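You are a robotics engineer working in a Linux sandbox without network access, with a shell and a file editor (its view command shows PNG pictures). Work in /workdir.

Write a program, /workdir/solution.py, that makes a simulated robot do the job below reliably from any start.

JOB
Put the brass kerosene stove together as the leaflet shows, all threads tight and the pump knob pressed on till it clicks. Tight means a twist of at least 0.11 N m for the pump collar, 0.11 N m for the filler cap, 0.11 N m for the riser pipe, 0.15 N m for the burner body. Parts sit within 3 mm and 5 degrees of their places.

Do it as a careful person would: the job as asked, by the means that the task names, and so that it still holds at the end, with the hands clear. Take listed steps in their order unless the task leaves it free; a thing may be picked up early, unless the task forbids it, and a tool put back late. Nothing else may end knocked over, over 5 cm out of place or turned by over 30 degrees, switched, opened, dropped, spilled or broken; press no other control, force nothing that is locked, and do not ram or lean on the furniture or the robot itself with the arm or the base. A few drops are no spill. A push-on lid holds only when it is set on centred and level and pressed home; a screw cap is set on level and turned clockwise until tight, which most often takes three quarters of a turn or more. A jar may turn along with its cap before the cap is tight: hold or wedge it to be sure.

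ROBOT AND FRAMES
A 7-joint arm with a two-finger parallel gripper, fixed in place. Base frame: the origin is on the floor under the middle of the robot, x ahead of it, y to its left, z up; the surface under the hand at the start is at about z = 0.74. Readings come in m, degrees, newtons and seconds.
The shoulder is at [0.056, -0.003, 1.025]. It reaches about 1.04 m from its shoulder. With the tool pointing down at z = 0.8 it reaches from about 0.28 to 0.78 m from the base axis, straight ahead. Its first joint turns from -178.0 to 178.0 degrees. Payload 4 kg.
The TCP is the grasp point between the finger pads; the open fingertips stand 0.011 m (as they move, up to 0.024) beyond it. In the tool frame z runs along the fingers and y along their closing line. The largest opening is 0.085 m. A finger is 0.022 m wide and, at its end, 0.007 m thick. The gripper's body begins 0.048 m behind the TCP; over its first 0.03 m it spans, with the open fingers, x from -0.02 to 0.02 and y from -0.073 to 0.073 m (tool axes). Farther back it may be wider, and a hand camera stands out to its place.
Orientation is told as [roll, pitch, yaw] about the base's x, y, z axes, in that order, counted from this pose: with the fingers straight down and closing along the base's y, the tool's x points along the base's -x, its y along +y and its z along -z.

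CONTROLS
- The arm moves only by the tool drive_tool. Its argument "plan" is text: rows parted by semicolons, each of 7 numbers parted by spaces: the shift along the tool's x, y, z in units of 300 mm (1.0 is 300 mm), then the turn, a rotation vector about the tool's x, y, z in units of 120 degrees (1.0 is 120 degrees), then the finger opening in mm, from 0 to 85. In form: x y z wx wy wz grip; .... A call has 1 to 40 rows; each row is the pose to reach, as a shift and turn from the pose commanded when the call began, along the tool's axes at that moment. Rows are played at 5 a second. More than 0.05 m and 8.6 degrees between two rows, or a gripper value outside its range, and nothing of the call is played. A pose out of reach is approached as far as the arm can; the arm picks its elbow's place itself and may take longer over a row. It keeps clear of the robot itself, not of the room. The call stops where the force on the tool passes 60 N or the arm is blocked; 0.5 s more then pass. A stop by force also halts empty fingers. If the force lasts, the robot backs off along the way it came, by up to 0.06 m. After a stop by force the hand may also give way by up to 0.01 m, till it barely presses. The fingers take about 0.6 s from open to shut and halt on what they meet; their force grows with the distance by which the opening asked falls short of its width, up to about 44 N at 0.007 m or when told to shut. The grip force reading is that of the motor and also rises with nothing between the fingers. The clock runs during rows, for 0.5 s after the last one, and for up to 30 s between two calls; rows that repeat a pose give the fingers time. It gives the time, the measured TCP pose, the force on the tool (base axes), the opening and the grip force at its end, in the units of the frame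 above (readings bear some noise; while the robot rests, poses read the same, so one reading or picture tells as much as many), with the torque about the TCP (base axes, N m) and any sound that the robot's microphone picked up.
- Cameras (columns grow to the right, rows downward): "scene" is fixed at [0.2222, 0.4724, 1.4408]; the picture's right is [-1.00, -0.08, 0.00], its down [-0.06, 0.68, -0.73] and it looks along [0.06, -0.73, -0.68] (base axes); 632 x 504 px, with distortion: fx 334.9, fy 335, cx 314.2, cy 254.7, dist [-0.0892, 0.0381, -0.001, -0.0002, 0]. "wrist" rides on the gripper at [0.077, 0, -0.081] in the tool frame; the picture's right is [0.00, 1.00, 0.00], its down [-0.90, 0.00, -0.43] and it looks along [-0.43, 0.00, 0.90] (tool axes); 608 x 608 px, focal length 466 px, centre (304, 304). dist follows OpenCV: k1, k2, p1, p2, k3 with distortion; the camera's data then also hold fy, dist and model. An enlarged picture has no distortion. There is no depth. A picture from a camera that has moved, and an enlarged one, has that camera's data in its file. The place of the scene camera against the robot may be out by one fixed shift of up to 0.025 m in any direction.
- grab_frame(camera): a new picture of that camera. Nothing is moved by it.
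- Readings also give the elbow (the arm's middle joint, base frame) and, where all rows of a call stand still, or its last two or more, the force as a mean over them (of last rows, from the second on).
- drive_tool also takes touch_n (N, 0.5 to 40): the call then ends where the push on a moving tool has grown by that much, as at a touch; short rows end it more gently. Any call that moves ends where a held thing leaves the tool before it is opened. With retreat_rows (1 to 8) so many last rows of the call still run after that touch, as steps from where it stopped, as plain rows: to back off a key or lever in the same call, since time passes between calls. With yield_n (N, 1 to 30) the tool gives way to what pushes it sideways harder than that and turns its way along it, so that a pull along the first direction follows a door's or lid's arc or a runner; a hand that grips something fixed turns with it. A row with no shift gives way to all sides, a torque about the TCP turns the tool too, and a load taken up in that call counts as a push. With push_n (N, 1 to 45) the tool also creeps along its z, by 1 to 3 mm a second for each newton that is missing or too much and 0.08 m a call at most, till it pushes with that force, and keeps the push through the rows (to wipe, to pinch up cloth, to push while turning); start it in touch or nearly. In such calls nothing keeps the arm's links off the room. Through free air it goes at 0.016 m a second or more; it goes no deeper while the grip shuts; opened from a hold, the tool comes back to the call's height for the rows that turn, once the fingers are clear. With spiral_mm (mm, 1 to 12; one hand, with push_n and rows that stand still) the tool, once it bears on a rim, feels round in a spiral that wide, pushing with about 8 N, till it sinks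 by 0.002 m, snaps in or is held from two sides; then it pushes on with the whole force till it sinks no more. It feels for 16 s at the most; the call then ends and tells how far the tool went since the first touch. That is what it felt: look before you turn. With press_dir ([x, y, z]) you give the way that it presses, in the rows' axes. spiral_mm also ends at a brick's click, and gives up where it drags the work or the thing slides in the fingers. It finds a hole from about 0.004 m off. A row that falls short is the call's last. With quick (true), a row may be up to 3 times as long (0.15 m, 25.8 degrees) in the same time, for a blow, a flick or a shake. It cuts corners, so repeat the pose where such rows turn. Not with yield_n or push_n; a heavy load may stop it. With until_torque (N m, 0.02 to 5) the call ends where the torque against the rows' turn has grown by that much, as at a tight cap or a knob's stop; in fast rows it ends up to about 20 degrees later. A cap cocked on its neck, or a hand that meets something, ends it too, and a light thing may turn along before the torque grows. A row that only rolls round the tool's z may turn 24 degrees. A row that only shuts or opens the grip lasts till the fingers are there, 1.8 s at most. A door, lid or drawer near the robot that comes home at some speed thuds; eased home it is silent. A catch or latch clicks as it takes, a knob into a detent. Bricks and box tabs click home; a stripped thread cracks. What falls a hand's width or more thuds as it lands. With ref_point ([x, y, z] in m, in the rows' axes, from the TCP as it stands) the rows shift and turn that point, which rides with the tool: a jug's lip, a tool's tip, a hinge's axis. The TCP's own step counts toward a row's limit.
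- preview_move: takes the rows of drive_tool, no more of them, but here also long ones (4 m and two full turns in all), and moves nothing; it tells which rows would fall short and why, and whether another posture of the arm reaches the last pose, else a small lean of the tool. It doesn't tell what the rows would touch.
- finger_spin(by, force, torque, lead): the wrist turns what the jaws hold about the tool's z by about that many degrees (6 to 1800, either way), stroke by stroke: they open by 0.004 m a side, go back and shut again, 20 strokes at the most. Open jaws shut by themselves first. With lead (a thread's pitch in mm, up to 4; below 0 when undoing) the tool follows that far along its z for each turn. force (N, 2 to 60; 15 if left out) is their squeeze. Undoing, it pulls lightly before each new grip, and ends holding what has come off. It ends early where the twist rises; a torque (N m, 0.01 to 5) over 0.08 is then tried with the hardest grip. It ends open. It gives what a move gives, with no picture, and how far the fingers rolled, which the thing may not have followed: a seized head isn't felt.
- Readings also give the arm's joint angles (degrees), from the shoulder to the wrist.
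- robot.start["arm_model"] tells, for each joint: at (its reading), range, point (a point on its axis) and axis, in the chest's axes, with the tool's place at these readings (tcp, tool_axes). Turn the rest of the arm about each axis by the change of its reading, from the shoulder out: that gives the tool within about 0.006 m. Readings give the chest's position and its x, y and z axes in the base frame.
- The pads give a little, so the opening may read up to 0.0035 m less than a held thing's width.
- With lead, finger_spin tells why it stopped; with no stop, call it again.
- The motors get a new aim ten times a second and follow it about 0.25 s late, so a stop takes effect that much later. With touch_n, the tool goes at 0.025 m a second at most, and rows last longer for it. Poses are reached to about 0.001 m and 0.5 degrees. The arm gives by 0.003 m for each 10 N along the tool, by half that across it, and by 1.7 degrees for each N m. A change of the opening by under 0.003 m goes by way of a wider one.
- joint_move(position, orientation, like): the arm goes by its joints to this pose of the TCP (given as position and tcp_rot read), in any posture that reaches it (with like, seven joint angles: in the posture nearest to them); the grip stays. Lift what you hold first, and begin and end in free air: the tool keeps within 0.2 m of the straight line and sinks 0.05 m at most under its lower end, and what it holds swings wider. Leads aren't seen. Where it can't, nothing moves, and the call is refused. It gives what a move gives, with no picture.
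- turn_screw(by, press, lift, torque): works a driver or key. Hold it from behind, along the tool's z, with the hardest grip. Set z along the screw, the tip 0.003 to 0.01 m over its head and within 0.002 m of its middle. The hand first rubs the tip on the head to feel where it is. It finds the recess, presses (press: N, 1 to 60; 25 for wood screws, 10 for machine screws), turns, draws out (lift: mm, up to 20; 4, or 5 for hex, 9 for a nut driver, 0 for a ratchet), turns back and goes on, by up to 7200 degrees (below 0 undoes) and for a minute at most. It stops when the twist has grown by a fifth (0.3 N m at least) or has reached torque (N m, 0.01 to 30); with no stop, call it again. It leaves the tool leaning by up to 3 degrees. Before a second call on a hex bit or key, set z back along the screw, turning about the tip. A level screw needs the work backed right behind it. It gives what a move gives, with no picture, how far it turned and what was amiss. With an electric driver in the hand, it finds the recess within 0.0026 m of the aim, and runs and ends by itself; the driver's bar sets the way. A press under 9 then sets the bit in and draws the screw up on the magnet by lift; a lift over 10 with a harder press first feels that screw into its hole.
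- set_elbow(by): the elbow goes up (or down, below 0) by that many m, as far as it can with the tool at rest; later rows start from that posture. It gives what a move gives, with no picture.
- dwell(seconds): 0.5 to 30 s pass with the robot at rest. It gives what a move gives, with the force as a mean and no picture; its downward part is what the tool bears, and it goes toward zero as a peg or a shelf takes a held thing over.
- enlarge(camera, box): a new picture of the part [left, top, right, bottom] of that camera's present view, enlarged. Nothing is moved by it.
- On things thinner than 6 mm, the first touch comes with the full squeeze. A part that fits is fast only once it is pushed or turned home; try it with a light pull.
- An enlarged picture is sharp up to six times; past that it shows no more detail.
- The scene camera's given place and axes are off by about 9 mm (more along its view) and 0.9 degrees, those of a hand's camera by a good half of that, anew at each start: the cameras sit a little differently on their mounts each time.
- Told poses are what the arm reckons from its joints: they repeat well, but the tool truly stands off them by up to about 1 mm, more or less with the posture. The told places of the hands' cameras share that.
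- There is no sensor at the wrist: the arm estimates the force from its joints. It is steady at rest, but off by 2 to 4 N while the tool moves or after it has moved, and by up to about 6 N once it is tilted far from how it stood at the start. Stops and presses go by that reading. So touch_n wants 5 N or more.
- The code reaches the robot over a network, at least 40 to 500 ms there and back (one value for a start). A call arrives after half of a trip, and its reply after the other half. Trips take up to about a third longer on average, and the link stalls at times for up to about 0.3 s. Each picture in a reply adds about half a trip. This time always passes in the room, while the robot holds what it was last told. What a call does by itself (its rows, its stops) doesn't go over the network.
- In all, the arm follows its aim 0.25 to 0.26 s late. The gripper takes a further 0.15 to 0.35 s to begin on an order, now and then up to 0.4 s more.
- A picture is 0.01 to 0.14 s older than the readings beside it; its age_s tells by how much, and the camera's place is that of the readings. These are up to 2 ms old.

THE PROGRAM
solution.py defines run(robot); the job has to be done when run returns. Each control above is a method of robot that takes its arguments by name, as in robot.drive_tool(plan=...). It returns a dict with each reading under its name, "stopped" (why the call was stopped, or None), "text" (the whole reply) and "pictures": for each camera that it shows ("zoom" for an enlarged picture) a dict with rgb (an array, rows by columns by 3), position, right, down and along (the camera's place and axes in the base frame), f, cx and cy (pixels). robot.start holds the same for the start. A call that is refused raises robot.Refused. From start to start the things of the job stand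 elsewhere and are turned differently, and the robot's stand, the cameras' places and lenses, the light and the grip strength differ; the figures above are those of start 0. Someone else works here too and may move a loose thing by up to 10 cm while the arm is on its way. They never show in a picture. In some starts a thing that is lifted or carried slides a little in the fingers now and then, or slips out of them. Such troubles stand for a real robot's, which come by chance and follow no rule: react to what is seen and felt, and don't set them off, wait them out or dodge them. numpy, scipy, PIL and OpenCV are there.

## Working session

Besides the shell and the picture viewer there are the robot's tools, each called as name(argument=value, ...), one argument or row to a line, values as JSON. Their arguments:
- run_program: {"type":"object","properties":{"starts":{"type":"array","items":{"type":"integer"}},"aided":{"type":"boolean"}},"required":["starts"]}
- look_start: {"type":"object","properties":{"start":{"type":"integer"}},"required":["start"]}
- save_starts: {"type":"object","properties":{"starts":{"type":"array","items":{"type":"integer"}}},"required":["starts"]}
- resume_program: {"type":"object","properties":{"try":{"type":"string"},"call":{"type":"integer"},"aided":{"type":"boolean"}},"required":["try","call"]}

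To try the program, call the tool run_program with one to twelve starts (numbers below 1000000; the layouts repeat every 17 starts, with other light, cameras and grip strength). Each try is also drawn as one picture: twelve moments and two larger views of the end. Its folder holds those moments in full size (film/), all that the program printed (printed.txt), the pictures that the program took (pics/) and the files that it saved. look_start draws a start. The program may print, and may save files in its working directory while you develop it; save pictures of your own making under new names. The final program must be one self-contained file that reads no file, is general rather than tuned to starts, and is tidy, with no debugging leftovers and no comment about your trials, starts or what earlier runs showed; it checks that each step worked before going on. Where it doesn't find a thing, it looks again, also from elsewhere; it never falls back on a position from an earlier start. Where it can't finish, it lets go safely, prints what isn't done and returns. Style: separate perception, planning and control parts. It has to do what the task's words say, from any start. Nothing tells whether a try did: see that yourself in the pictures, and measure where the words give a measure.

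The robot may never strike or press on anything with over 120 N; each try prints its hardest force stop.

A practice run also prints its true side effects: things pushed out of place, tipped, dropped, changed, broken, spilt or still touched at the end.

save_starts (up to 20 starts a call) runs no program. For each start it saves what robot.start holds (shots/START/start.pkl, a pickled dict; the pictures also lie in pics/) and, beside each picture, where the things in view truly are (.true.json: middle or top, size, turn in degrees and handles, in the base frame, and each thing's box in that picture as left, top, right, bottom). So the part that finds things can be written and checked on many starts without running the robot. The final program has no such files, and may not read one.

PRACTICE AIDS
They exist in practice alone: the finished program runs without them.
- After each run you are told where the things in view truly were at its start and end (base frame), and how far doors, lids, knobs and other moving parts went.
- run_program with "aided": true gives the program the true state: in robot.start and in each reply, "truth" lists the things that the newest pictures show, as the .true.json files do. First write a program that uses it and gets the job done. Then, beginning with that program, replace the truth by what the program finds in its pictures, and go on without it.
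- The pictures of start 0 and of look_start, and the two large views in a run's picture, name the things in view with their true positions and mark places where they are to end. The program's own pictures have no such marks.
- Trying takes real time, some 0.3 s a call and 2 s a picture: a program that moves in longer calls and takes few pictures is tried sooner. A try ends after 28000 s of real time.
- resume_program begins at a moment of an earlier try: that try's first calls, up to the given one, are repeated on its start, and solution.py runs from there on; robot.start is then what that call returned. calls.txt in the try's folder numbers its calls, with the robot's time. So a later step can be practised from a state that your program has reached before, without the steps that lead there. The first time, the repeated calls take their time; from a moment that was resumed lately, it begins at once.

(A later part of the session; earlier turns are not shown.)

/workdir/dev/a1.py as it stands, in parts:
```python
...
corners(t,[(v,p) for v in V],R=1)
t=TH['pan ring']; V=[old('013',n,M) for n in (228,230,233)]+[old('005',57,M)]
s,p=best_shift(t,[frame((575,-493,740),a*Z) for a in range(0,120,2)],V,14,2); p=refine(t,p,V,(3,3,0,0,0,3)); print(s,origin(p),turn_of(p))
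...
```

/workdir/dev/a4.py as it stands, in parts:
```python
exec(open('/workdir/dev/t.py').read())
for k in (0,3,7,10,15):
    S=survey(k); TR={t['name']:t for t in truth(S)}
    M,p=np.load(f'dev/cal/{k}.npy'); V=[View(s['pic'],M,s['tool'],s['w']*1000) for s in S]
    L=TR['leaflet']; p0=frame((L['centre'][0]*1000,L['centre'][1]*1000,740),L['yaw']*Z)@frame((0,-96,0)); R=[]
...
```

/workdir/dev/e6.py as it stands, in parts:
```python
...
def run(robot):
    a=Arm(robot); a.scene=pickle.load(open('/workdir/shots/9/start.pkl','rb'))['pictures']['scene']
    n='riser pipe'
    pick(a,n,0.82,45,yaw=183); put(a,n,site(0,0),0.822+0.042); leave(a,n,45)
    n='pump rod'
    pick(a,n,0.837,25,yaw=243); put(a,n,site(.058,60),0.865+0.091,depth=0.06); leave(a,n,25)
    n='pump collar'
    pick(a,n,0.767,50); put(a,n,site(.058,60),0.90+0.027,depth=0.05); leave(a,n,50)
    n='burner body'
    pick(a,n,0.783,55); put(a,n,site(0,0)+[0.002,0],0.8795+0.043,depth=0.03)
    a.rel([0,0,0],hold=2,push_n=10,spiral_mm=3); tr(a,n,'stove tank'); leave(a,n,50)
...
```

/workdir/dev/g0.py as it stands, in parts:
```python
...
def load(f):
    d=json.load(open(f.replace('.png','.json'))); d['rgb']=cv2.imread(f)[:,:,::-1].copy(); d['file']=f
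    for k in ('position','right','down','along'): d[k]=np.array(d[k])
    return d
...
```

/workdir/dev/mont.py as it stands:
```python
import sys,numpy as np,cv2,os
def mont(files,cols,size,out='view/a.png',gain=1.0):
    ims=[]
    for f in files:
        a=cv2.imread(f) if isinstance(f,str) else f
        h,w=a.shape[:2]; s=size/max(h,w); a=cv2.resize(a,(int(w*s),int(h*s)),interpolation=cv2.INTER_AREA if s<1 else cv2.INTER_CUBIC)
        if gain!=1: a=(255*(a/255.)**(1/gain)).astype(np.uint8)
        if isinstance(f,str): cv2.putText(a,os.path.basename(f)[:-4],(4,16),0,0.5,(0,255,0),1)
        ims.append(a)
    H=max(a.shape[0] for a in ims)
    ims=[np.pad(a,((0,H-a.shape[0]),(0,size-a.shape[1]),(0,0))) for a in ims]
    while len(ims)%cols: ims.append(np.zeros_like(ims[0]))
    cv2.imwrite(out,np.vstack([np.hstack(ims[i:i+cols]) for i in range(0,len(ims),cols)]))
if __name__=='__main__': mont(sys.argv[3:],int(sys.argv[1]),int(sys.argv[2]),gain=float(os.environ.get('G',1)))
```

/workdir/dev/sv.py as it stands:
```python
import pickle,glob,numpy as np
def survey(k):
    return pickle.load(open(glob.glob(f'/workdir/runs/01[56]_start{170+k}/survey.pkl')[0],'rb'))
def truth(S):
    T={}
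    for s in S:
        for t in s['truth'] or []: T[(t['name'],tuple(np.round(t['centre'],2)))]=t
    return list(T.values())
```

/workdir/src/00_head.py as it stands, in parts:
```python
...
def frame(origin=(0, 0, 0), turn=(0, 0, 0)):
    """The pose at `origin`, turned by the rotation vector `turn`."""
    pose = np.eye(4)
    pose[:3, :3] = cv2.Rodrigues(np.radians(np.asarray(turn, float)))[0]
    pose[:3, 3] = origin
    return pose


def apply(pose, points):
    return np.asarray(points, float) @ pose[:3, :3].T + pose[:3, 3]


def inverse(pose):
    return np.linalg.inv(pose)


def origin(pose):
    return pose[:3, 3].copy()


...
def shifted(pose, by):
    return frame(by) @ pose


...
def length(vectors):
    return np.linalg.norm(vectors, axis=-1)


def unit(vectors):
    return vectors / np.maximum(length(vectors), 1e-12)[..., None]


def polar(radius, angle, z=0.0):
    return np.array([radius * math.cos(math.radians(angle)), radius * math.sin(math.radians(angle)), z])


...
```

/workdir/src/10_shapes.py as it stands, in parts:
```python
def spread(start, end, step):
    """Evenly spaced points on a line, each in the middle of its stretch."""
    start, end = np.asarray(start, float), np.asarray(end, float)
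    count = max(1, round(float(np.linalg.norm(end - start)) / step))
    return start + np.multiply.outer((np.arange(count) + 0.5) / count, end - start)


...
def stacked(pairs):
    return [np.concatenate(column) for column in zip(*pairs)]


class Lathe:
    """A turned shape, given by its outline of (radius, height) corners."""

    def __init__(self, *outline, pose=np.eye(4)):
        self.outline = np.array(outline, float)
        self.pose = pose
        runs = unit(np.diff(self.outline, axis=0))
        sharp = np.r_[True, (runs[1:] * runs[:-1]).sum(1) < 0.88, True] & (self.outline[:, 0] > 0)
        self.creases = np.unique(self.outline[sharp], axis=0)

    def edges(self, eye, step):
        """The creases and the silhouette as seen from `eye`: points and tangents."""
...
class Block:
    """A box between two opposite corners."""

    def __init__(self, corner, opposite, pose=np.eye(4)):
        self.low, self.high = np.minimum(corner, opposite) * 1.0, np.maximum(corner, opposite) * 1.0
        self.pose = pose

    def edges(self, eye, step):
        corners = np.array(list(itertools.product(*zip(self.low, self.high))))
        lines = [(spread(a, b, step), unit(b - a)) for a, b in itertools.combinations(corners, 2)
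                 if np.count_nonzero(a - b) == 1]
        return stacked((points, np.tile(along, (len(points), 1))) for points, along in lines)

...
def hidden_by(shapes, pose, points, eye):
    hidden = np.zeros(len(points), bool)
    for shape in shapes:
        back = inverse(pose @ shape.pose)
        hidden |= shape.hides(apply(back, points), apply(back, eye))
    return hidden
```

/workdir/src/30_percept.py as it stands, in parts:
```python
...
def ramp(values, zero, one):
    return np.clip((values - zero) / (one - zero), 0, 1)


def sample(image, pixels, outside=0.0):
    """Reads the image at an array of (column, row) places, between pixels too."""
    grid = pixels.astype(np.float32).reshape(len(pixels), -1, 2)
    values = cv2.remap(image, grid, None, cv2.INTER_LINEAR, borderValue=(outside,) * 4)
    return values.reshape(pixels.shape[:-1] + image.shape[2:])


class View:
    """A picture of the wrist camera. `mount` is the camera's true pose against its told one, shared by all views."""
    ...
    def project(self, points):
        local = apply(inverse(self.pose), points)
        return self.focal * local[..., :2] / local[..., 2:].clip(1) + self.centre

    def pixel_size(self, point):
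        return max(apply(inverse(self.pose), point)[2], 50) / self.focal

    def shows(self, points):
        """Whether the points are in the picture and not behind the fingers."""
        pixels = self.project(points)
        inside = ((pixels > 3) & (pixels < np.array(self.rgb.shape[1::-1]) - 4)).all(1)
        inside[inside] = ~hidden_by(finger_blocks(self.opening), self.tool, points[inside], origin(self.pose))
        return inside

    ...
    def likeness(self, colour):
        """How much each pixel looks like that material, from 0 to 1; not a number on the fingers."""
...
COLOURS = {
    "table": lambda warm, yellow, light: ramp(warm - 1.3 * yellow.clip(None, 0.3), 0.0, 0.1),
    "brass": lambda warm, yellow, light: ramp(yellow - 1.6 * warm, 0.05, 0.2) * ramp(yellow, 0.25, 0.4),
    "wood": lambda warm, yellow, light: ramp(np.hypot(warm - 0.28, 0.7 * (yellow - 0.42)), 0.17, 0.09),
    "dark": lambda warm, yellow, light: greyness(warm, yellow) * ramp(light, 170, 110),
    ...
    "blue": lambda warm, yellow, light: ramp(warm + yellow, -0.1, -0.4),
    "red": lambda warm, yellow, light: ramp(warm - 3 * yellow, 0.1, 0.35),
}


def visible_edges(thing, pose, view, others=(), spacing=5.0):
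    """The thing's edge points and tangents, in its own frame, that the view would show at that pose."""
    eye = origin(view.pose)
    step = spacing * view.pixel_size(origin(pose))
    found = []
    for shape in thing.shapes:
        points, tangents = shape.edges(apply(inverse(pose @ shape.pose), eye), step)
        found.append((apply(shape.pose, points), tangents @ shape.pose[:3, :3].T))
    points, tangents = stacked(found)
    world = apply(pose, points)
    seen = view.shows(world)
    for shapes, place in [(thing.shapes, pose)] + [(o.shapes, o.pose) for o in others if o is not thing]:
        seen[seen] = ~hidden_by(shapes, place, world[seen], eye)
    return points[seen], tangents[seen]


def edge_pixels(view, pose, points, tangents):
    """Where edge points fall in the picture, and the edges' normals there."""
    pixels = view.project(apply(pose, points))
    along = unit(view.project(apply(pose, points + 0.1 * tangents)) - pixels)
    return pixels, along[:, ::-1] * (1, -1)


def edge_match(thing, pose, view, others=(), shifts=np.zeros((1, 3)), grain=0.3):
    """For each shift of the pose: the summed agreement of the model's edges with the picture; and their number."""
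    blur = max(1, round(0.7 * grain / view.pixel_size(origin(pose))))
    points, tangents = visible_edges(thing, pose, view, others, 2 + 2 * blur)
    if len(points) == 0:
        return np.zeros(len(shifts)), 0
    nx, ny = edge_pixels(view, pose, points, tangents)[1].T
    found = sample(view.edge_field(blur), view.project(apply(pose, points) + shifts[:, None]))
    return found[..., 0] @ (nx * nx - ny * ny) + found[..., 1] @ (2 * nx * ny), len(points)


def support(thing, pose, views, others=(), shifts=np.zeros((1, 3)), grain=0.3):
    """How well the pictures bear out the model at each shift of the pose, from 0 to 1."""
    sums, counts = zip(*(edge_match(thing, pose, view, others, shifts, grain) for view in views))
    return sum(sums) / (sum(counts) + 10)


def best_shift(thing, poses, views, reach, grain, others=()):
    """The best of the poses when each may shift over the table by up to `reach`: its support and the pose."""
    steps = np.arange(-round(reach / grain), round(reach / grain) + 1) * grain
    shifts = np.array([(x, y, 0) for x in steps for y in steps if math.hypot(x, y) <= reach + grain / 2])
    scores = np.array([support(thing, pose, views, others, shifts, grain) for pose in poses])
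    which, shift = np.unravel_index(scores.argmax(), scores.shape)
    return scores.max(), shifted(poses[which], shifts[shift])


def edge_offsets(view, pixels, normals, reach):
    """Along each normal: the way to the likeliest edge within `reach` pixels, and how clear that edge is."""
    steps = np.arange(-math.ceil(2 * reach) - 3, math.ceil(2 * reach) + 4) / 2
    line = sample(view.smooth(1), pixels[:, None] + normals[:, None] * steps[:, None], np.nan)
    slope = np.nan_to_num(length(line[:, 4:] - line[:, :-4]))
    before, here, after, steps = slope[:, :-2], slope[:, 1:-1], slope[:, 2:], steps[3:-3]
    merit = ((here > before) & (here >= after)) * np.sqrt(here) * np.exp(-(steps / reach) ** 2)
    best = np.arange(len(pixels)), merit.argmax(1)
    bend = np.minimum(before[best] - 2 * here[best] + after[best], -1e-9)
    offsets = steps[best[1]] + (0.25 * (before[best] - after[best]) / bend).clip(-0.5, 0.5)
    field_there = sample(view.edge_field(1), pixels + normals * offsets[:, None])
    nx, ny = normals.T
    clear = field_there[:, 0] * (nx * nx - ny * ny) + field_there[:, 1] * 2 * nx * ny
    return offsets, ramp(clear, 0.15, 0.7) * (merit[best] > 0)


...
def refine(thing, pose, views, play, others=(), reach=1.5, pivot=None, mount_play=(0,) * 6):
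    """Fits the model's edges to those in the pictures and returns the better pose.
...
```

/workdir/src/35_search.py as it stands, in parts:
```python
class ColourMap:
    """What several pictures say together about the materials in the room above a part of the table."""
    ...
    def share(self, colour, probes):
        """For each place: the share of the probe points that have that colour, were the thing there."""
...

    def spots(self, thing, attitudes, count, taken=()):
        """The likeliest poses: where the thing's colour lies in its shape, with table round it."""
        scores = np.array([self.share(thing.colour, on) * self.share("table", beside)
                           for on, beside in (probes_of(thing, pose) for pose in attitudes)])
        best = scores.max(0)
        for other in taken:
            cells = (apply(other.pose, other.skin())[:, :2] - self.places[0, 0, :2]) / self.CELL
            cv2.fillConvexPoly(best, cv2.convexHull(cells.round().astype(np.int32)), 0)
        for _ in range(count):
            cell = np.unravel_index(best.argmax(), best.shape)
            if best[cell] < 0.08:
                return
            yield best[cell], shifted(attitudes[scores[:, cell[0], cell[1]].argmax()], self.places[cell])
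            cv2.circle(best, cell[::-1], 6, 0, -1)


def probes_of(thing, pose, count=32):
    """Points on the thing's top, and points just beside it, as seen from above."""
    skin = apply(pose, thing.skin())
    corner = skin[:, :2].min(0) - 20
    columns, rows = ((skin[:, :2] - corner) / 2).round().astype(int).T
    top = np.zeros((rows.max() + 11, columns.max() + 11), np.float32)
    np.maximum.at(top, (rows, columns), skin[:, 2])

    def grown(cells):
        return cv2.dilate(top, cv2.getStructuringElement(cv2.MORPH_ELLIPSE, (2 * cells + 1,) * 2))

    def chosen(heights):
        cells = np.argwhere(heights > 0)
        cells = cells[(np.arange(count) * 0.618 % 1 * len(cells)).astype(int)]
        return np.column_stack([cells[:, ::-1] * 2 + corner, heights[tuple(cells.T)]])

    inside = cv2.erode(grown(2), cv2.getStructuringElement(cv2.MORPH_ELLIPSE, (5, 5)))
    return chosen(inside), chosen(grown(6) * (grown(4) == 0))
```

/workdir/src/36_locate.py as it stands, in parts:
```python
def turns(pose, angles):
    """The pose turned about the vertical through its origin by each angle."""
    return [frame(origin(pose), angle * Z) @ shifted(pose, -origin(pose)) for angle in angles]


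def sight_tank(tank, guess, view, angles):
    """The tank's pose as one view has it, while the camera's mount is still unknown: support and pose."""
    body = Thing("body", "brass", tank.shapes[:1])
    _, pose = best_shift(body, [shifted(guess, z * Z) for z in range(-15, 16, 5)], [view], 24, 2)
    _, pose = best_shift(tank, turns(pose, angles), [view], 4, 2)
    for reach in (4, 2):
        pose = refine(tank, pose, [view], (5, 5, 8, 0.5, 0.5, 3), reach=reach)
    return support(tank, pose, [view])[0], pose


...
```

View /workdir/view/a.png

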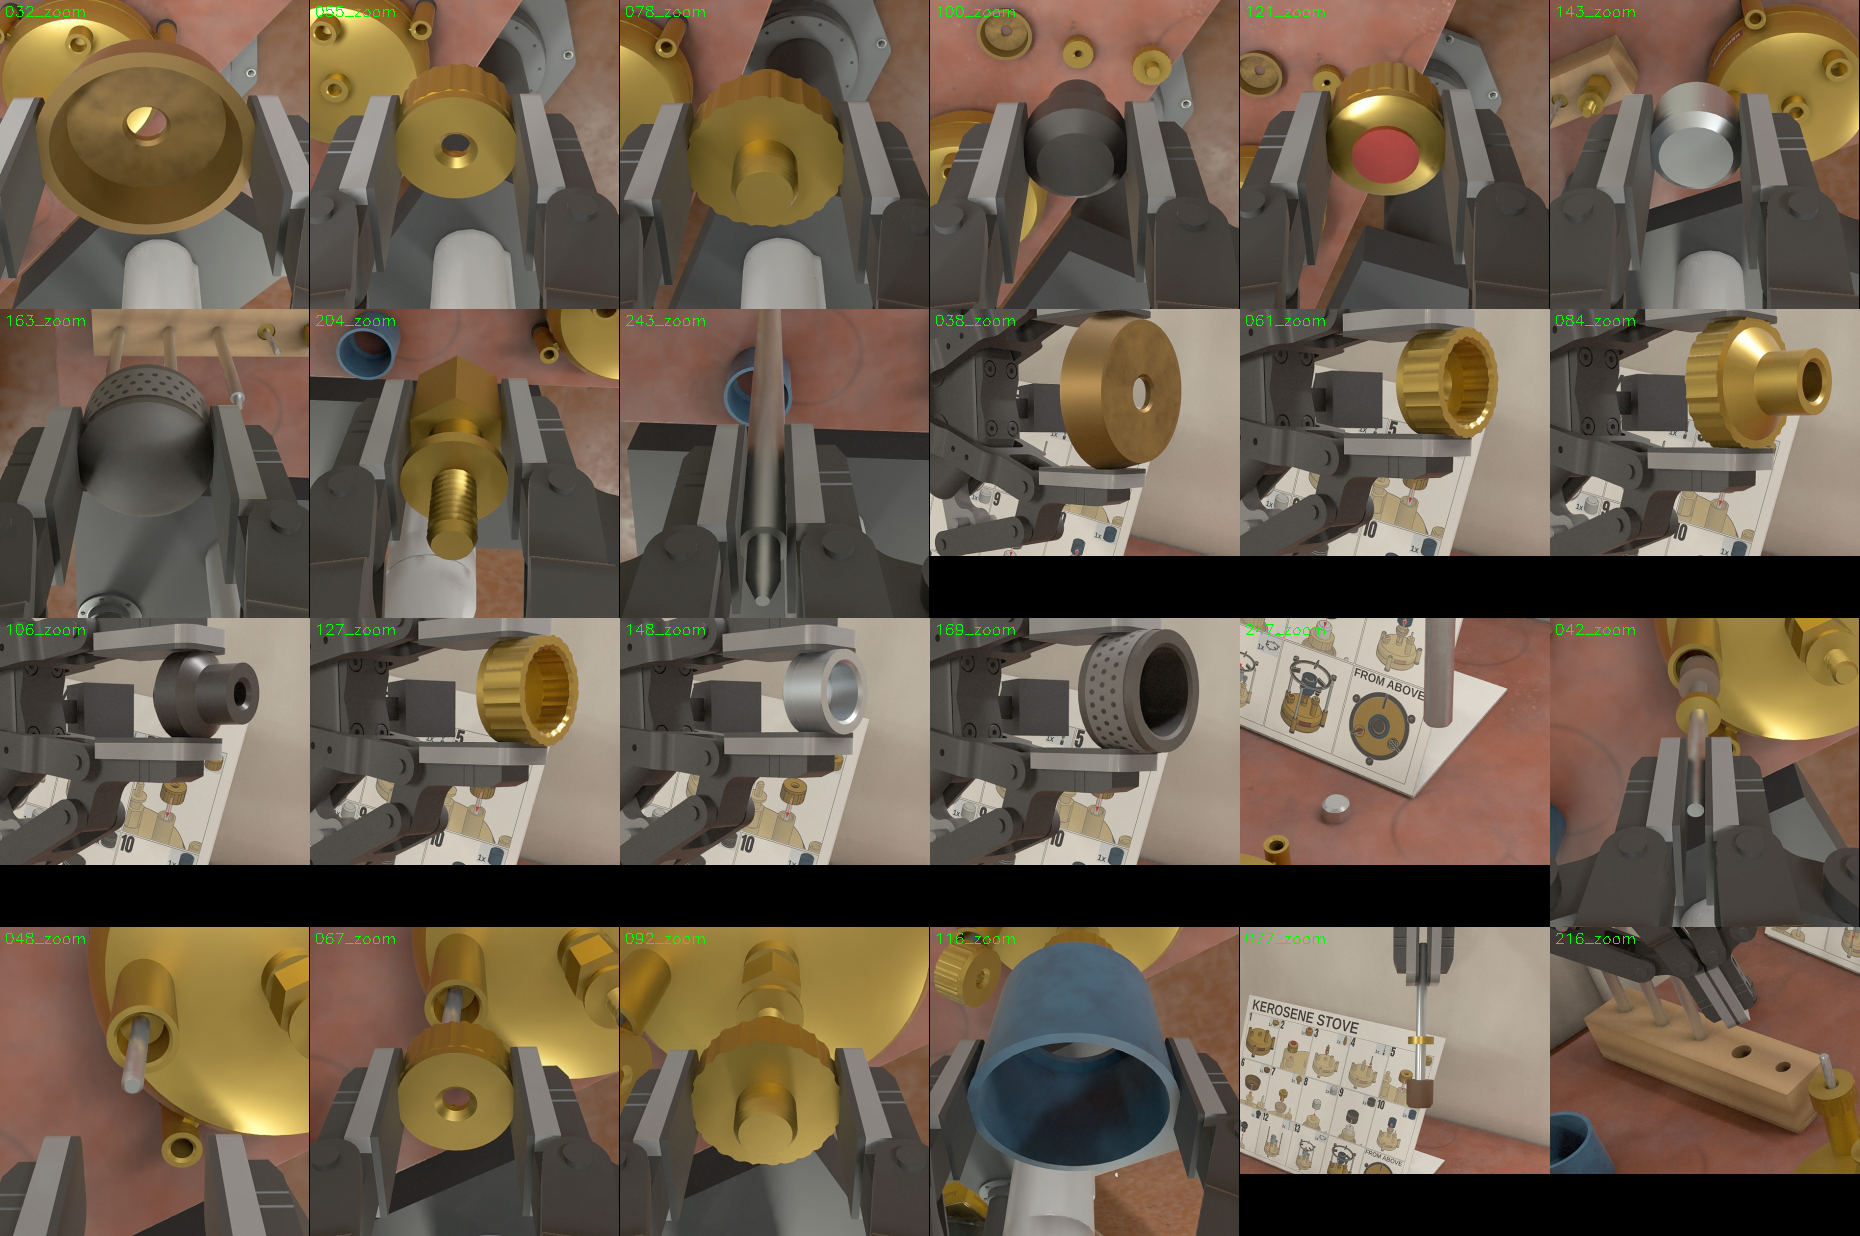

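```bash
cd /workdir && python3 - <<'E'
s=open('src/10_shapes.py').read()
s=s.replace('''def __init__(self, *outline, pose=np.eye(4)):
        self.outline = np.array(outline, float)
        self.pose = pose''','''def __init__(self, colour, *outline, pose=np.eye(4)):
        self.colour, self.outline, self.pose = colour, np.array(outline, float), pose''')
s=s.replace('''def __init__(self, corner, opposite, pose=np.eye(4)):
        self.low, self.high = np.minimum(corner, opposite) * 1.0, np.maximum(corner, opposite) * 1.0
        self.pose = pose''','''def __init__(self, colour, corner, opposite, pose=np.eye(4)):
        self.colour, self.pose = colour, pose
        self.low, self.high = np.sort(np.array([corner, opposite], float), axis=0)''')
open('src/10_shapes.py','w').write(s)
s=open('src/30_percept.py').read()
s=s.replace('''    "brass": lambda warm, yellow, light: ramp(yellow - 1.6 * warm, 0.05, 0.2) * ramp(yellow, 0.25, 0.4),
''','''    "brass": lambda warm, yellow, light: np.maximum(ramp(yellow - 1.6 * warm.clip(0.12), 0.0, 0.15),
                                                    ramp(light, 230, 250)),
''')
s=s.replace('''    "red": lambda warm, yellow, light: ramp(warm - 3 * yellow, 0.1, 0.35),
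''','').replace('"table": lambda','"red": lambda')
a=s.index("def best_shift"); b=s.index("def edge_offsets")
s=s[:a]+'''def merit(thing, pose, views, others=()):
    """The edges' support, cut down where one of the thing's colours is missing."""
    found = {}
    for view in views:
        for shape in thing.shapes:
            points = apply(pose @ shape.pose, shape.skin(max(2.5, thing.radius / 10)))
            points = points[in_sight(points, thing, pose, view, others)]
            if len(points):
                found.setdefault(shape.colour, []).extend(sample(view.likeness(shape.colour), view.project(points)))
    shares = [np.nansum(values) / (np.isfinite(values).sum() + 1) for values in found.values() if len(values) > 8]
    return support(thing, pose, views, others)[0] * ramp(min(shares, default=0), 0.05, 0.3)


def best_shift(thing, poses, views, reach, grain, others=(), plane=(X, Y)):
    """The best of the poses when each may shift in the plane by up to `reach`."""
    steps = np.arange(-round(reach / grain), round(reach / grain) + 1) * grain
    shifts = np.array([(a, b) for a in steps for b in steps if math.hypot(a, b) <= reach + grain / 2]) @ plane
    scores = np.array([support(thing, pose, views, others, shifts, grain) for pose in poses])
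    which, shift = np.unravel_index(scores.argmax(), scores.shape)
    return shifted(poses[which], shifts[shift])


'''+s[b:]
a=s.index("def visible_edges"); b=s.index("def edge_pixels")
s=s[:a]+'''def in_sight(points, thing, pose, view, others):
    """Which of the points on the thing are hidden neither by itself nor by the others."""
    seen = view.shows(points)
    eye = origin(view.pose)
    seen[seen] = ~hidden_by(thing.shapes, pose, points[seen], eye)
    for other in others:
        if other is not thing:
            to_middle = other.middle() - eye
            near = seen & (length(np.cross(unit(points - eye), to_middle)) < other.extent)
            if near.any():
                seen[near] = ~hidden_by(other.shapes, other.pose, points[near], eye)
    return seen


def visible_edges(thing, pose, view, others=(), spacing=5.0):
    """The thing's edge points and tangents, in its own frame, that the view would show at that pose."""
    step = spacing * view.pixel_size(thing.middle(pose))
    found = []
    for shape in thing.shapes:
        points, tangents = shape.edges(origin(inverse(pose @ shape.pose) @ view.pose), step)
        found.append((apply(shape.pose, points), tangents @ shape.pose[:3, :3].T))
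    points, tangents = stacked(found)
    seen = in_sight(apply(pose, points), thing, pose, view, others)
    return points[seen], tangents[seen]


'''+s[b:]
s=s.replace("round(0.7 * grain / view.pixel_size(origin(pose)))","round(0.7 * grain / view.pixel_size(thing.middle(pose)))")
open('src/30_percept.py','w').write(s)

s=open('src/35_search.py').read()
s=s.replace('''    def spots(self, thing, attitudes, count, taken=()):
        """The likeliest poses: where the thing's colour lies in its shape, with table round it."""
        scores = np.array([self.share(thing.colour, on) * self.share("table", beside)
                           for on, beside in (probes_of(thing, pose) for pose in attitudes)])
''','''    def spots(self, thing, rest, angles, count, taken=()):
        """The likeliest poses: where the thing's colour lies in its shape, with the red table round it."""
        on, beside = probes_of(thing, rest)
        headings = [frame(turn=angle * Z) for angle in angles]
        scores = np.array([self.share(thing.shapes[0].colour, apply(heading, on))
                           * self.share("red", apply(heading, beside)) for heading in headings])
''').replace("yield best[cell], shifted(attitudes[scores[:, cell[0], cell[1]].argmax()], self.places[cell])","yield shifted(headings[scores[:, cell[0], cell[1]].argmax()] @ rest, self.places[cell])")
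s=s.replace('''    skin = apply(pose, thing.skin())
    corner''','''    if thing.probes:
        return [apply(pose, points) for points in thing.probes]
    skin = apply(pose, thing.skin())
    corner''')
open('src/35_search.py','w').write(s)
s=open('src/36_locate.py').read()
s=s.replace('Thing("body", "brass", tank.shapes[:1])','Thing("body", tank.shapes[:1])').replace("_, pose = best_shift","pose = best_shift").replace("range(-15, 16, 5)","range(-20, 21, 5)")
open('src/36_locate.py','w').write(s)
E
cat > src/20_models.py <<'E'

# ---------------------------------------------------------------------------- models

TABLE = 740.0
LEG_SITES = [polar(94, angle) for angle in (0, 120, -120)]
PUMP_SITE, FILLER_SITE = polar(58, 60), polar(58, -60)
PITCH, THREAD_DEPTH = 1.5, 4.5


@dataclass(eq=False)
class Thing:
    """A rigid thing. Standing upright, its own frame has z up and its origin under its middle."""
    name: str
    shapes: list
    period: float = 0        # the turn about z after which it looks the same; 0 for a round thing
    probes: tuple = None     # points on it and beside it, where its outline from above won't do
    pose: np.ndarray = None  # None while it isn't known where it is

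    def __post_init__(self):
        self.radius, self.height = length(self.skin()[:, :2]).max(), self.skin()[:, 2].max()
        self.extent = math.hypot(self.radius, self.height / 2)

    @functools.cache
    def skin(self, step=3.0):
        return np.concatenate([apply(shape.pose, shape.skin(step)) for shape in self.shapes])

    def middle(self, pose=None):
        return apply(self.pose if pose is None else pose, self.height / 2 * Z)

    def top(self, pose=None):
        return apply(self.pose if pose is None else pose, self.height * Z)


@dataclass(eq=False, kw_only=True)
class Part(Thing):
    seat: np.ndarray         # where its foot belongs, in the tank's frame
    entry: float             # how far above its seat it first meets its counterpart
    grip: np.ndarray         # the middle of where the pads hold it, in its own frame
    width: float             # its width there
    depth: float             # how far below the grip the fingertips may reach
    twist: float = 0         # the torque that its thread gets, N m
    peg: tuple = None        # where its foot stands in the peg block


def make_tank():
    def tube(site, outer, bore, foot, top):
        return Lathe("brass", (outer, foot), (outer, top), (bore + 1.5, top), (bore, top - 1.5), (bore, foot),
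                     (0, foot), pose=frame(site))

    body = Lathe("brass", (0, 4), (80, 4), (80, 30), (82.3, 34), (80, 35), (80, 52), (74, 64), (0, 73))
    return Thing("tank", [body, tube(0 * Z, 12.5, 6.8, 72, 82), tube(PUMP_SITE, 11.5, 8.4, 67, 125),
                          tube(FILLER_SITE, 11.5, 7, 67, 86), *(tube(site, 9.5, 5.3, 8, 60) for site in LEG_SITES)],
                 period=360)


def make_peg_block():
    return Thing("peg block", [Block("wood", (-115, -25, 0), (115, 25, 48))], period=180)


def make_leaflet():
    slope = frame((0, -76, 0), 60 * X)

    def border(out):
        corners = [(-210 - out, 120, 0), (-210 - out, -out, 0), (210 + out, -out, 0), (210 + out, 120, 0)]
        return apply(slope, np.concatenate([spread(a, b, 20) for a, b in itertools.pairwise(corners)]))

    return Thing("leaflet", [Block("paper", (-210, 0, -0.3), (210, 305, 0), slope)], 360, (border(-14), border(14)))


def make_parts():
    """The stove's parts in the leaflet's order."""
    cap = (11.8, 10.5), (11.8, 1.5), (13.3, 0), (15.2, 0), (15, 16)
    filler = [Lathe("brass", (0, 10.5), *cap, (8, 18.7)), Lathe("red", (8, 19.5), (0, 19.5))]
    riser = Lathe("brass", (0, 0), (6, 0), (6, 10), (12, 10), (12, 32), (7, 32), (7, 44.5), (12, 44.5),
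                  (12, 47.5), (5, 47.5), (5, 62), (4, 63), (0, 63))
    rod = [Lathe("steel", (3, 14), (3, 87), (2.2, 88), (0, 88)),
           Lathe("brass", (3, 35), (7.8, 35), (7.8, 38), (3, 38)),
           Lathe("red", (0, 0), (6.5, 0), (7.8, 1.5), (7.8, 14), (3, 14))]
    collar = Lathe("brass", (3.5, 12.5), (5.4, 10.5), *cap, (5.4, 16), (3.5, 14), (3.5, 12.5))
    cup = Lathe("brass", (5.4, 1), (6.4, 0), (24, 0), (27, 15), (23.5, 15), (20.5, 3), (6.2, 3), (5.4, 2), (5.4, 1))
    burner = Lathe("brass", (0, 13), (5.3, 13), (5.3, 1.2), (6.5, 0), (9, 0), (9, 15), (17, 22), (18.6, 22),
                   (18.6, 34), (7.5, 34), (7.5, 41), (6.2, 43), (0, 43))
    thimble = Lathe("steel", (0, 12), (8, 12), (8, 1.5), (9.5, 0), (12, 0), (12, 14), (9, 16), (0, 16))
    flame_cap = Lathe("dark", (0, 18), (12.7, 18), (12.7, 1.5), (14.2, 0), (17, 0), (17, 20), (11, 22.5), (0, 23.5))
    shield = Lathe("blue", (27.5, 0), (30.5, 0), (30.5, 50), (27.5, 50), (27.5, 11), (23.5, 11), (23.5, 8),
                   (27.5, 8), (27.5, 0))
    knob = Lathe("dark", (0, 12), (3.2, 12), (3.2, 1.5), (4.7, 0), (8.5, 0), (8.5, 11), (13, 15.5), (13, 23),
                 (9, 27), (0, 27))
    leg = Lathe("steel", (0, 0), (4, 0), (5, 1.5), (5, 164), (3.2, 164), (3.2, 173), (1.2, 178), (0, 178))
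    ring = [Lathe("dark", (74, 0), (86, 0), (86, 4), (74, 4), (74, 0)),
            *(Lathe("dark", (4, 2), (6, 0), (11, 0), (11, 12), (4, 12), (4, 2), pose=frame(s)) for s in LEG_SITES),
            *(Block("dark", (-86, -2.5, 4), (-46, 2.5, 20), frame(turn=angle * Z)) for angle in (0, 120, -120))]
    return [
        Part("filler cap", filler, seat=FILLER_SITE + 76 * Z, entry=10, grip=9 * Z, width=30, depth=6, twist=0.22),
        Part("riser pipe", [riser], seat=72 * Z, entry=10, grip=38 * Z, width=24.5, depth=18, twist=0.22,
             peg=(-90, 0, 38)),
        Part("pump rod", rod, seat=PUMP_SITE + 69 * Z, entry=56, grip=78 * Z, width=6, depth=10, peg=(-45, 0, 6)),
        Part("pump collar", [collar], seat=PUMP_SITE + 115 * Z, entry=32, grip=9 * Z, width=30, depth=6, twist=0.22),
        Part("spirit cup", [cup], seat=119.5 * Z, entry=15.5, grip=13 * Z, width=54, depth=10),
        Part("burner body", [burner], seat=122.5 * Z, entry=12.5, grip=28 * Z, width=37.5, depth=9, twist=0.28),
        Part("burner thimble", [thimble], seat=156.5 * Z, entry=9, grip=9 * Z, width=24, depth=6.5),
        Part("flame cap", [flame_cap], seat=156.5 * Z, entry=16, grip=13 * Z, width=34, depth=9),
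        Part("wind shield", [shield], seat=126.5 * Z, entry=8, grip=40 * Z, width=61, depth=12),
        Part("pump knob", [knob], seat=PUMP_SITE + 145 * Z, entry=12, grip=19 * Z, width=26, depth=9),
        *(Part("stove leg", [leg], seat=site + 22 * Z, entry=38, grip=154 * Z, width=10, depth=11, peg=(45 * i, 0, 6))
          for i, site in enumerate(LEG_SITES)),
        Part("pan ring", ring, 120, seat=186 * Z, entry=14, grip=np.array([-58, 0, 13]), width=5, depth=8),
    ]


def fingertip(opening):
    """How far the fingertips stand beyond the TCP."""
    return np.interp(opening, (5, 30, 55, 70, 85), (24.1, 23.3, 19.7, 16.0, 10.7))


def finger_blocks(opening):
    half, tip = opening / 2, fingertip(opening)
    return [Block("dark", (-11, side * half, tip - top), (11, side * (half + thick), tip - bottom))
            for side in (-1, 1) for thick, bottom, top in ((8, 0, 16), (15, 16, 50))]


def hand_blocks(opening):
    """The fingers, their linkage, the gripper's body and the cameras, in the tool's frame."""
    wide = max(opening / 2 + 31, 62)
    boxes = (((-20, -wide, -100), (20, wide, fingertip(opening) - 45)), ((-40, -40, -320), (40, 40, -100)),
             ((-53, -17, -125), (-30, 17, -80)), ((62, -20, -120), (97, 20, -80)),
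             ((38, -20, -145), (70, 20, -105)), ((0, -45, -170), (75, 45, -145)))
    return finger_blocks(opening) + [Block("dark", *box) for box in boxes]

E
cat > src/37_scene.py <<'E'

class Scene:
    """Where the things are, kept up to date from pictures."""
    FOUND = 0.45

    def __init__(self):
        self.tank, self.block, self.leaflet, self.parts = make_tank(), make_peg_block(), make_leaflet(), make_parts()
        self.pegged = [part for part in self.parts if part.peg]
        self.mounted = []

    def named(self, name):
        return [part for part in self.parts if part.name == name]

    def known(self, *without):
        return [thing for thing in (self.tank, self.block, self.leaflet, *self.parts)
                if thing.pose is not None and thing not in without]

    def loose(self):
        """The things that lie on the table by themselves, the largest first."""
        parts = [part for part in self.parts if part not in self.pegged + self.mounted]
        return [self.leaflet, self.block, *sorted(parts, key=lambda part: -part.radius)]

    def obstacles(self, *without):
        return np.concatenate([apply(thing.pose, thing.skin(8 if thing.period else 4))
                               for thing in self.known(*without)])

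    def put(self, thing, pose):
        """Notes a thing's pose; what stands on it goes along."""
        if thing is self.tank and thing.pose is not None:
            for part in self.mounted:
                part.pose = pose @ inverse(thing.pose) @ part.pose
        if thing is self.block:
            for part in self.pegged:
                part.pose = pose @ frame(part.peg)
        thing.pose = pose

    def find(self, thing, colours):
        """Looks for the thing all over the colour map; tells whether it was found."""
        others = [other for other in self.known(thing) if thing is not self.block or other not in self.pegged]
        angles = np.arange(0, max(thing.period, 1), 5)
        coarse = max(1.0, thing.radius / 100)
        best, found = self.FOUND, None
        for pose in colours.spots(thing, frame(TABLE * Z), angles, 4 if thing.period else 10, others):
            views = [view for view in colours.views if view.shows(apply(pose, thing.skin(20))).mean() > 0.3]
            if not views:
                continue
            poses = turns(pose, range(-5, 6) if thing.period else [0])
            pose = best_shift(thing, poses, views, 8 * coarse, 1.4 * coarse, others)
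            pose = refine(thing, pose, views, (3, 3, 0, 0, 0, 2 * bool(thing.period)), others, reach=2 * coarse)
            score = merit(thing, pose, views, others)
            if score > best:
                best, found = score, pose
        if found is None:
            return False
        if thing is self.block and self.pegged:
            found = max(turns(found, (0, 180)), key=lambda pose: sum(
                support(part, pose @ frame(part.peg), colours.views, grain=1.5)[0] for part in self.pegged))
        self.put(thing, found)
        return True

E
cat > dev/a3.py <<'E'
exec(open('/workdir/dev/t.py').read())
m0=merit; LOG=[]
def merit(t,p,*a): s=m0(t,p,*a); LOG.append((s,p)); return s
for k in map(int,sys.argv[1:]):
    sc=Scene(); S=survey(k); TR={t['name']:t for t in truth(S)}; t0=time.time()
    M,p=np.load(f'dev/cal/{k}.npy'); V=[View(s['pic'],M,s['tool'],s['w']*1000) for s in S]; sc.tank.pose=p
    cm=ColourMap(V,origin(p),560); out=f'{k:2d}'
    for t in sc.loose():
        LOG.clear(); sc.find(t,cm); n=t.name
        R=[(s,length(origin(p)[:2]-np.array(TR[n]['centre'][:2])*1000) if n in TR else 0) for s,p in LOG]
        lim={'leaflet':26,'pan ring':13}.get(n,7); g=max([r[0] for r in R if r[1]<lim],default=0); b=max([r[0] for r in R if r[1]>=lim],default=0)
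        out+=f' {n.split()[0][:1]+n.split()[-1][:3]} {g*100:2.0f}{">" if g>b else "!!"}{b*100:2.0f}'
    r=sc.named('riser pipe')[0]
    print(out,r.pose is not None and round(length(origin(r.pose)[:2]-np.array(TR['riser pipe']['centre'][:2])*1000)),round(time.time()-t0))
E
export OMP_NUM_THREADS=1; python3 dev/a3.py 0 1 2 3 4 5 6 7 8 > /tmp/a & python3 dev/a3.py 9 10 11 12 13 14 15 16 > /tmp/b; wait; cat /tmp/a /tmp/b
```

```text
 0 llea 69>42 pblo 76>56 prin 70> 3 wshi 63>14 scup 77>24 bbod 71>32 fcap 76>47 fcap 75>32 pcol 86>17 pkno 73>24 bthi 71>16 1 9
 1 llea 79>36 pblo 75>56 prin 72> 9 wshi 68> 6 scup 75>20 bbod 61>30 fcap 76>28 fcap 72>37 pcol 80>13 pkno 69>21 bthi 64>19 2 8
 2 llea 66>29 pblo 79>59 prin 61> 8 wshi 67>10 scup 68>15 bbod 57>26 fcap 70>20 fcap 69>65 pcol 82>11 pkno 58>16 bthi 61>14 2 7
 3 llea 78>47 pblo 71>51 prin 69>12 wshi 63>19 scup 75>21 bbod 65>24 fcap 66>29 fcap 75>13 pcol 81>21 pkno 63>18 bthi 67>18 1 9
 4 llea 89> 0 pblo 77>57 prin 69>15 wshi 65>15 scup 76>20 bbod 64>21 fcap 70>43 fcap 74> 9 pcol 81>20 pkno 77>23 bthi 52> 9 2 9
 5 llea 89>39 pblo 80>61 prin 74> 6 wshi 72>11 scup 80>19 bbod 69>22 fcap 77>26 fcap 82>62 pcol 84>12 pkno 81>21 bthi 74>22 2 8
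 6 llea 70>38 pblo 75>58 prin 70> 9 wshi 70>10 scup 77>26 bbod 64>24 fcap 73>28 fcap 72>26 pcol 84>13 pkno 72>21 bthi 57>23 1 8
 7 llea 80>49 pblo 75>50 prin 72>16 wshi 72>25 scup 75>27 bbod 69>37 fcap 64>17 fcap 74>16 pcol 87>11 pkno 64>28 bthi 62> 7 1 9
 8 llea 78>59 pblo 80>61 prin  0!!75 wshi 74>21 scup 73>24 bbod 71>35 fcap 74>37 fcap 78>34 pcol 84>19 pkno 72>19 bthi 65> 9 3 8
 9 llea 71>59 pblo 69>49 prin 56> 2 wshi 68>19 scup  0!!66 bbod 59>33 fcap 56>34 fcap  0!!62 pcol 67> 9 pkno  0!!65 bthi 59> 9 5 8
10 llea 83>34 pblo 79>59 prin 72> 4 wshi 68>23 scup 72>20 bbod 57>24 fcap 75>23 fcap 70>23 pcol 83>11 pkno  0!!26 bthi 64>59 1 7
11 llea 79>48 pblo 78>59 prin 75>13 wshi 74> 6 scup 79>34 bbod 69>31 fcap 73>25 fcap 79>33 pcol 84>12 pkno 67>18 bthi 70>24 1 8
12 llea 78>39 pblo 69>52 prin 71>10 wshi 66>10 scup 76>34 bbod 61>24 fcap 64>35 fcap 73>31 pcol 85> 7 pkno 74>13 bthi 62>10 2 8
13 llea 79> 0 pblo 75>55 prin 72> 3 wshi 66> 9 scup 75>15 bbod 69>30 fcap 70>27 fcap 76>66 pcol 82>15 pkno 74>14 bthi 64>14 1 8
14 llea 77>39 pblo 86>54 prin 74> 5 wshi 71>13 scup 78>21 bbod 65>24 fcap 77>37 fcap 77>20 pcol 86>25 pkno 76>31 bthi 65>17 1 8
15 llea 91>42 pblo 76>57 prin 72>11 wshi 74> 7 scup 79>14 bbod 68>26 fcap 68>35 fcap 73> 4 pcol 82> 9 pkno 73>13 bthi 69>18 1 8
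16 llea 80>39 pblo 70>55 prin 69>13 wshi 68> 6 scup 76>15 bbod 64>32 fcap 58>43 fcap 73>46 pcol 83>10 pkno 76>19 bthi 59>20 1 8
```

```bash
cd /workdir && cat > dev/a5.py <<'E'
exec(open('/workdir/dev/t.py').read())
m0=merit; LOG=[]; ims=[]
def merit(t,p,*a): s=m0(t,p,*a); LOG.append((s,p)); return s
for k,name,show in ((10,'pump knob','pump knob'),(13,'filler cap','pump collar'),(2,'filler cap','pump collar')):
    sc=Scene(); S=survey(k); TR={t['name']:t for t in truth(S)}; t0=time.time()
    M,p=np.load(f'dev/cal/{k}.npy'); V=[View(s['pic'],M,s['tool'],s['w']*1000) for s in S]; sc.tank.pose=p
    cm=ColourMap(V,origin(p),560)
    for t in sc.loose():
        LOG.clear(); sc.find(t,cm)
        if t.name==name: print([(round(float(s),2),origin(p)[:2].round()) for s,p in LOG]); break
    c=np.array(TR[show]['centre'])*1000
    for v in V:
        if v.shows(c[None])[0]: ims.append(cv2.getRectSubPix(v.rgb[:,:,::-1].copy(),(60,60),tuple(v.project(c))))
mont(ims,6,200)
E
python3 dev/a5.py
```

```text
[(0.26, array([ 345., -126.])), (0.18, array([351.,  82.])), (0.08, array([ 323., -143.])), (0.03, array([242., 233.])), (0.13, array([ 82., 380.])), (0.08, array([243., 797.])), (0.16, array([ -2., 326.])), (0.12, array([-94., 128.])), (0.15, array([349.,  98.])), (0.1, array([-107.,  101.]))]
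[(0.66, array([424., 320.])), (0.76, array([688., 298.])), (0.0, array([625., 351.])), (0.0, array([951., -29.])), (-0.0, array([504., 510.])), (0.0, array([872., -43.])), (0.0, array([861., -37.])), (0.01, array([663., 447.])), (0.0, array([944., -58.])), (0.0, array([955.,  -2.]))]
[(0.65, array([392., 261.])), (0.69, array([666., -69.])), (0.01, array([ 968., -216.])), (0.0, array([1054., -212.])), (0.0, array([1005., -395.])), (0.0, array([ 978., -223.])), (0.0, array([1062., -188.])), (-0.0, array([614.,  72.])), (0.02, array([ 910., -335.])), (0.03, array([717., -27.]))]
```

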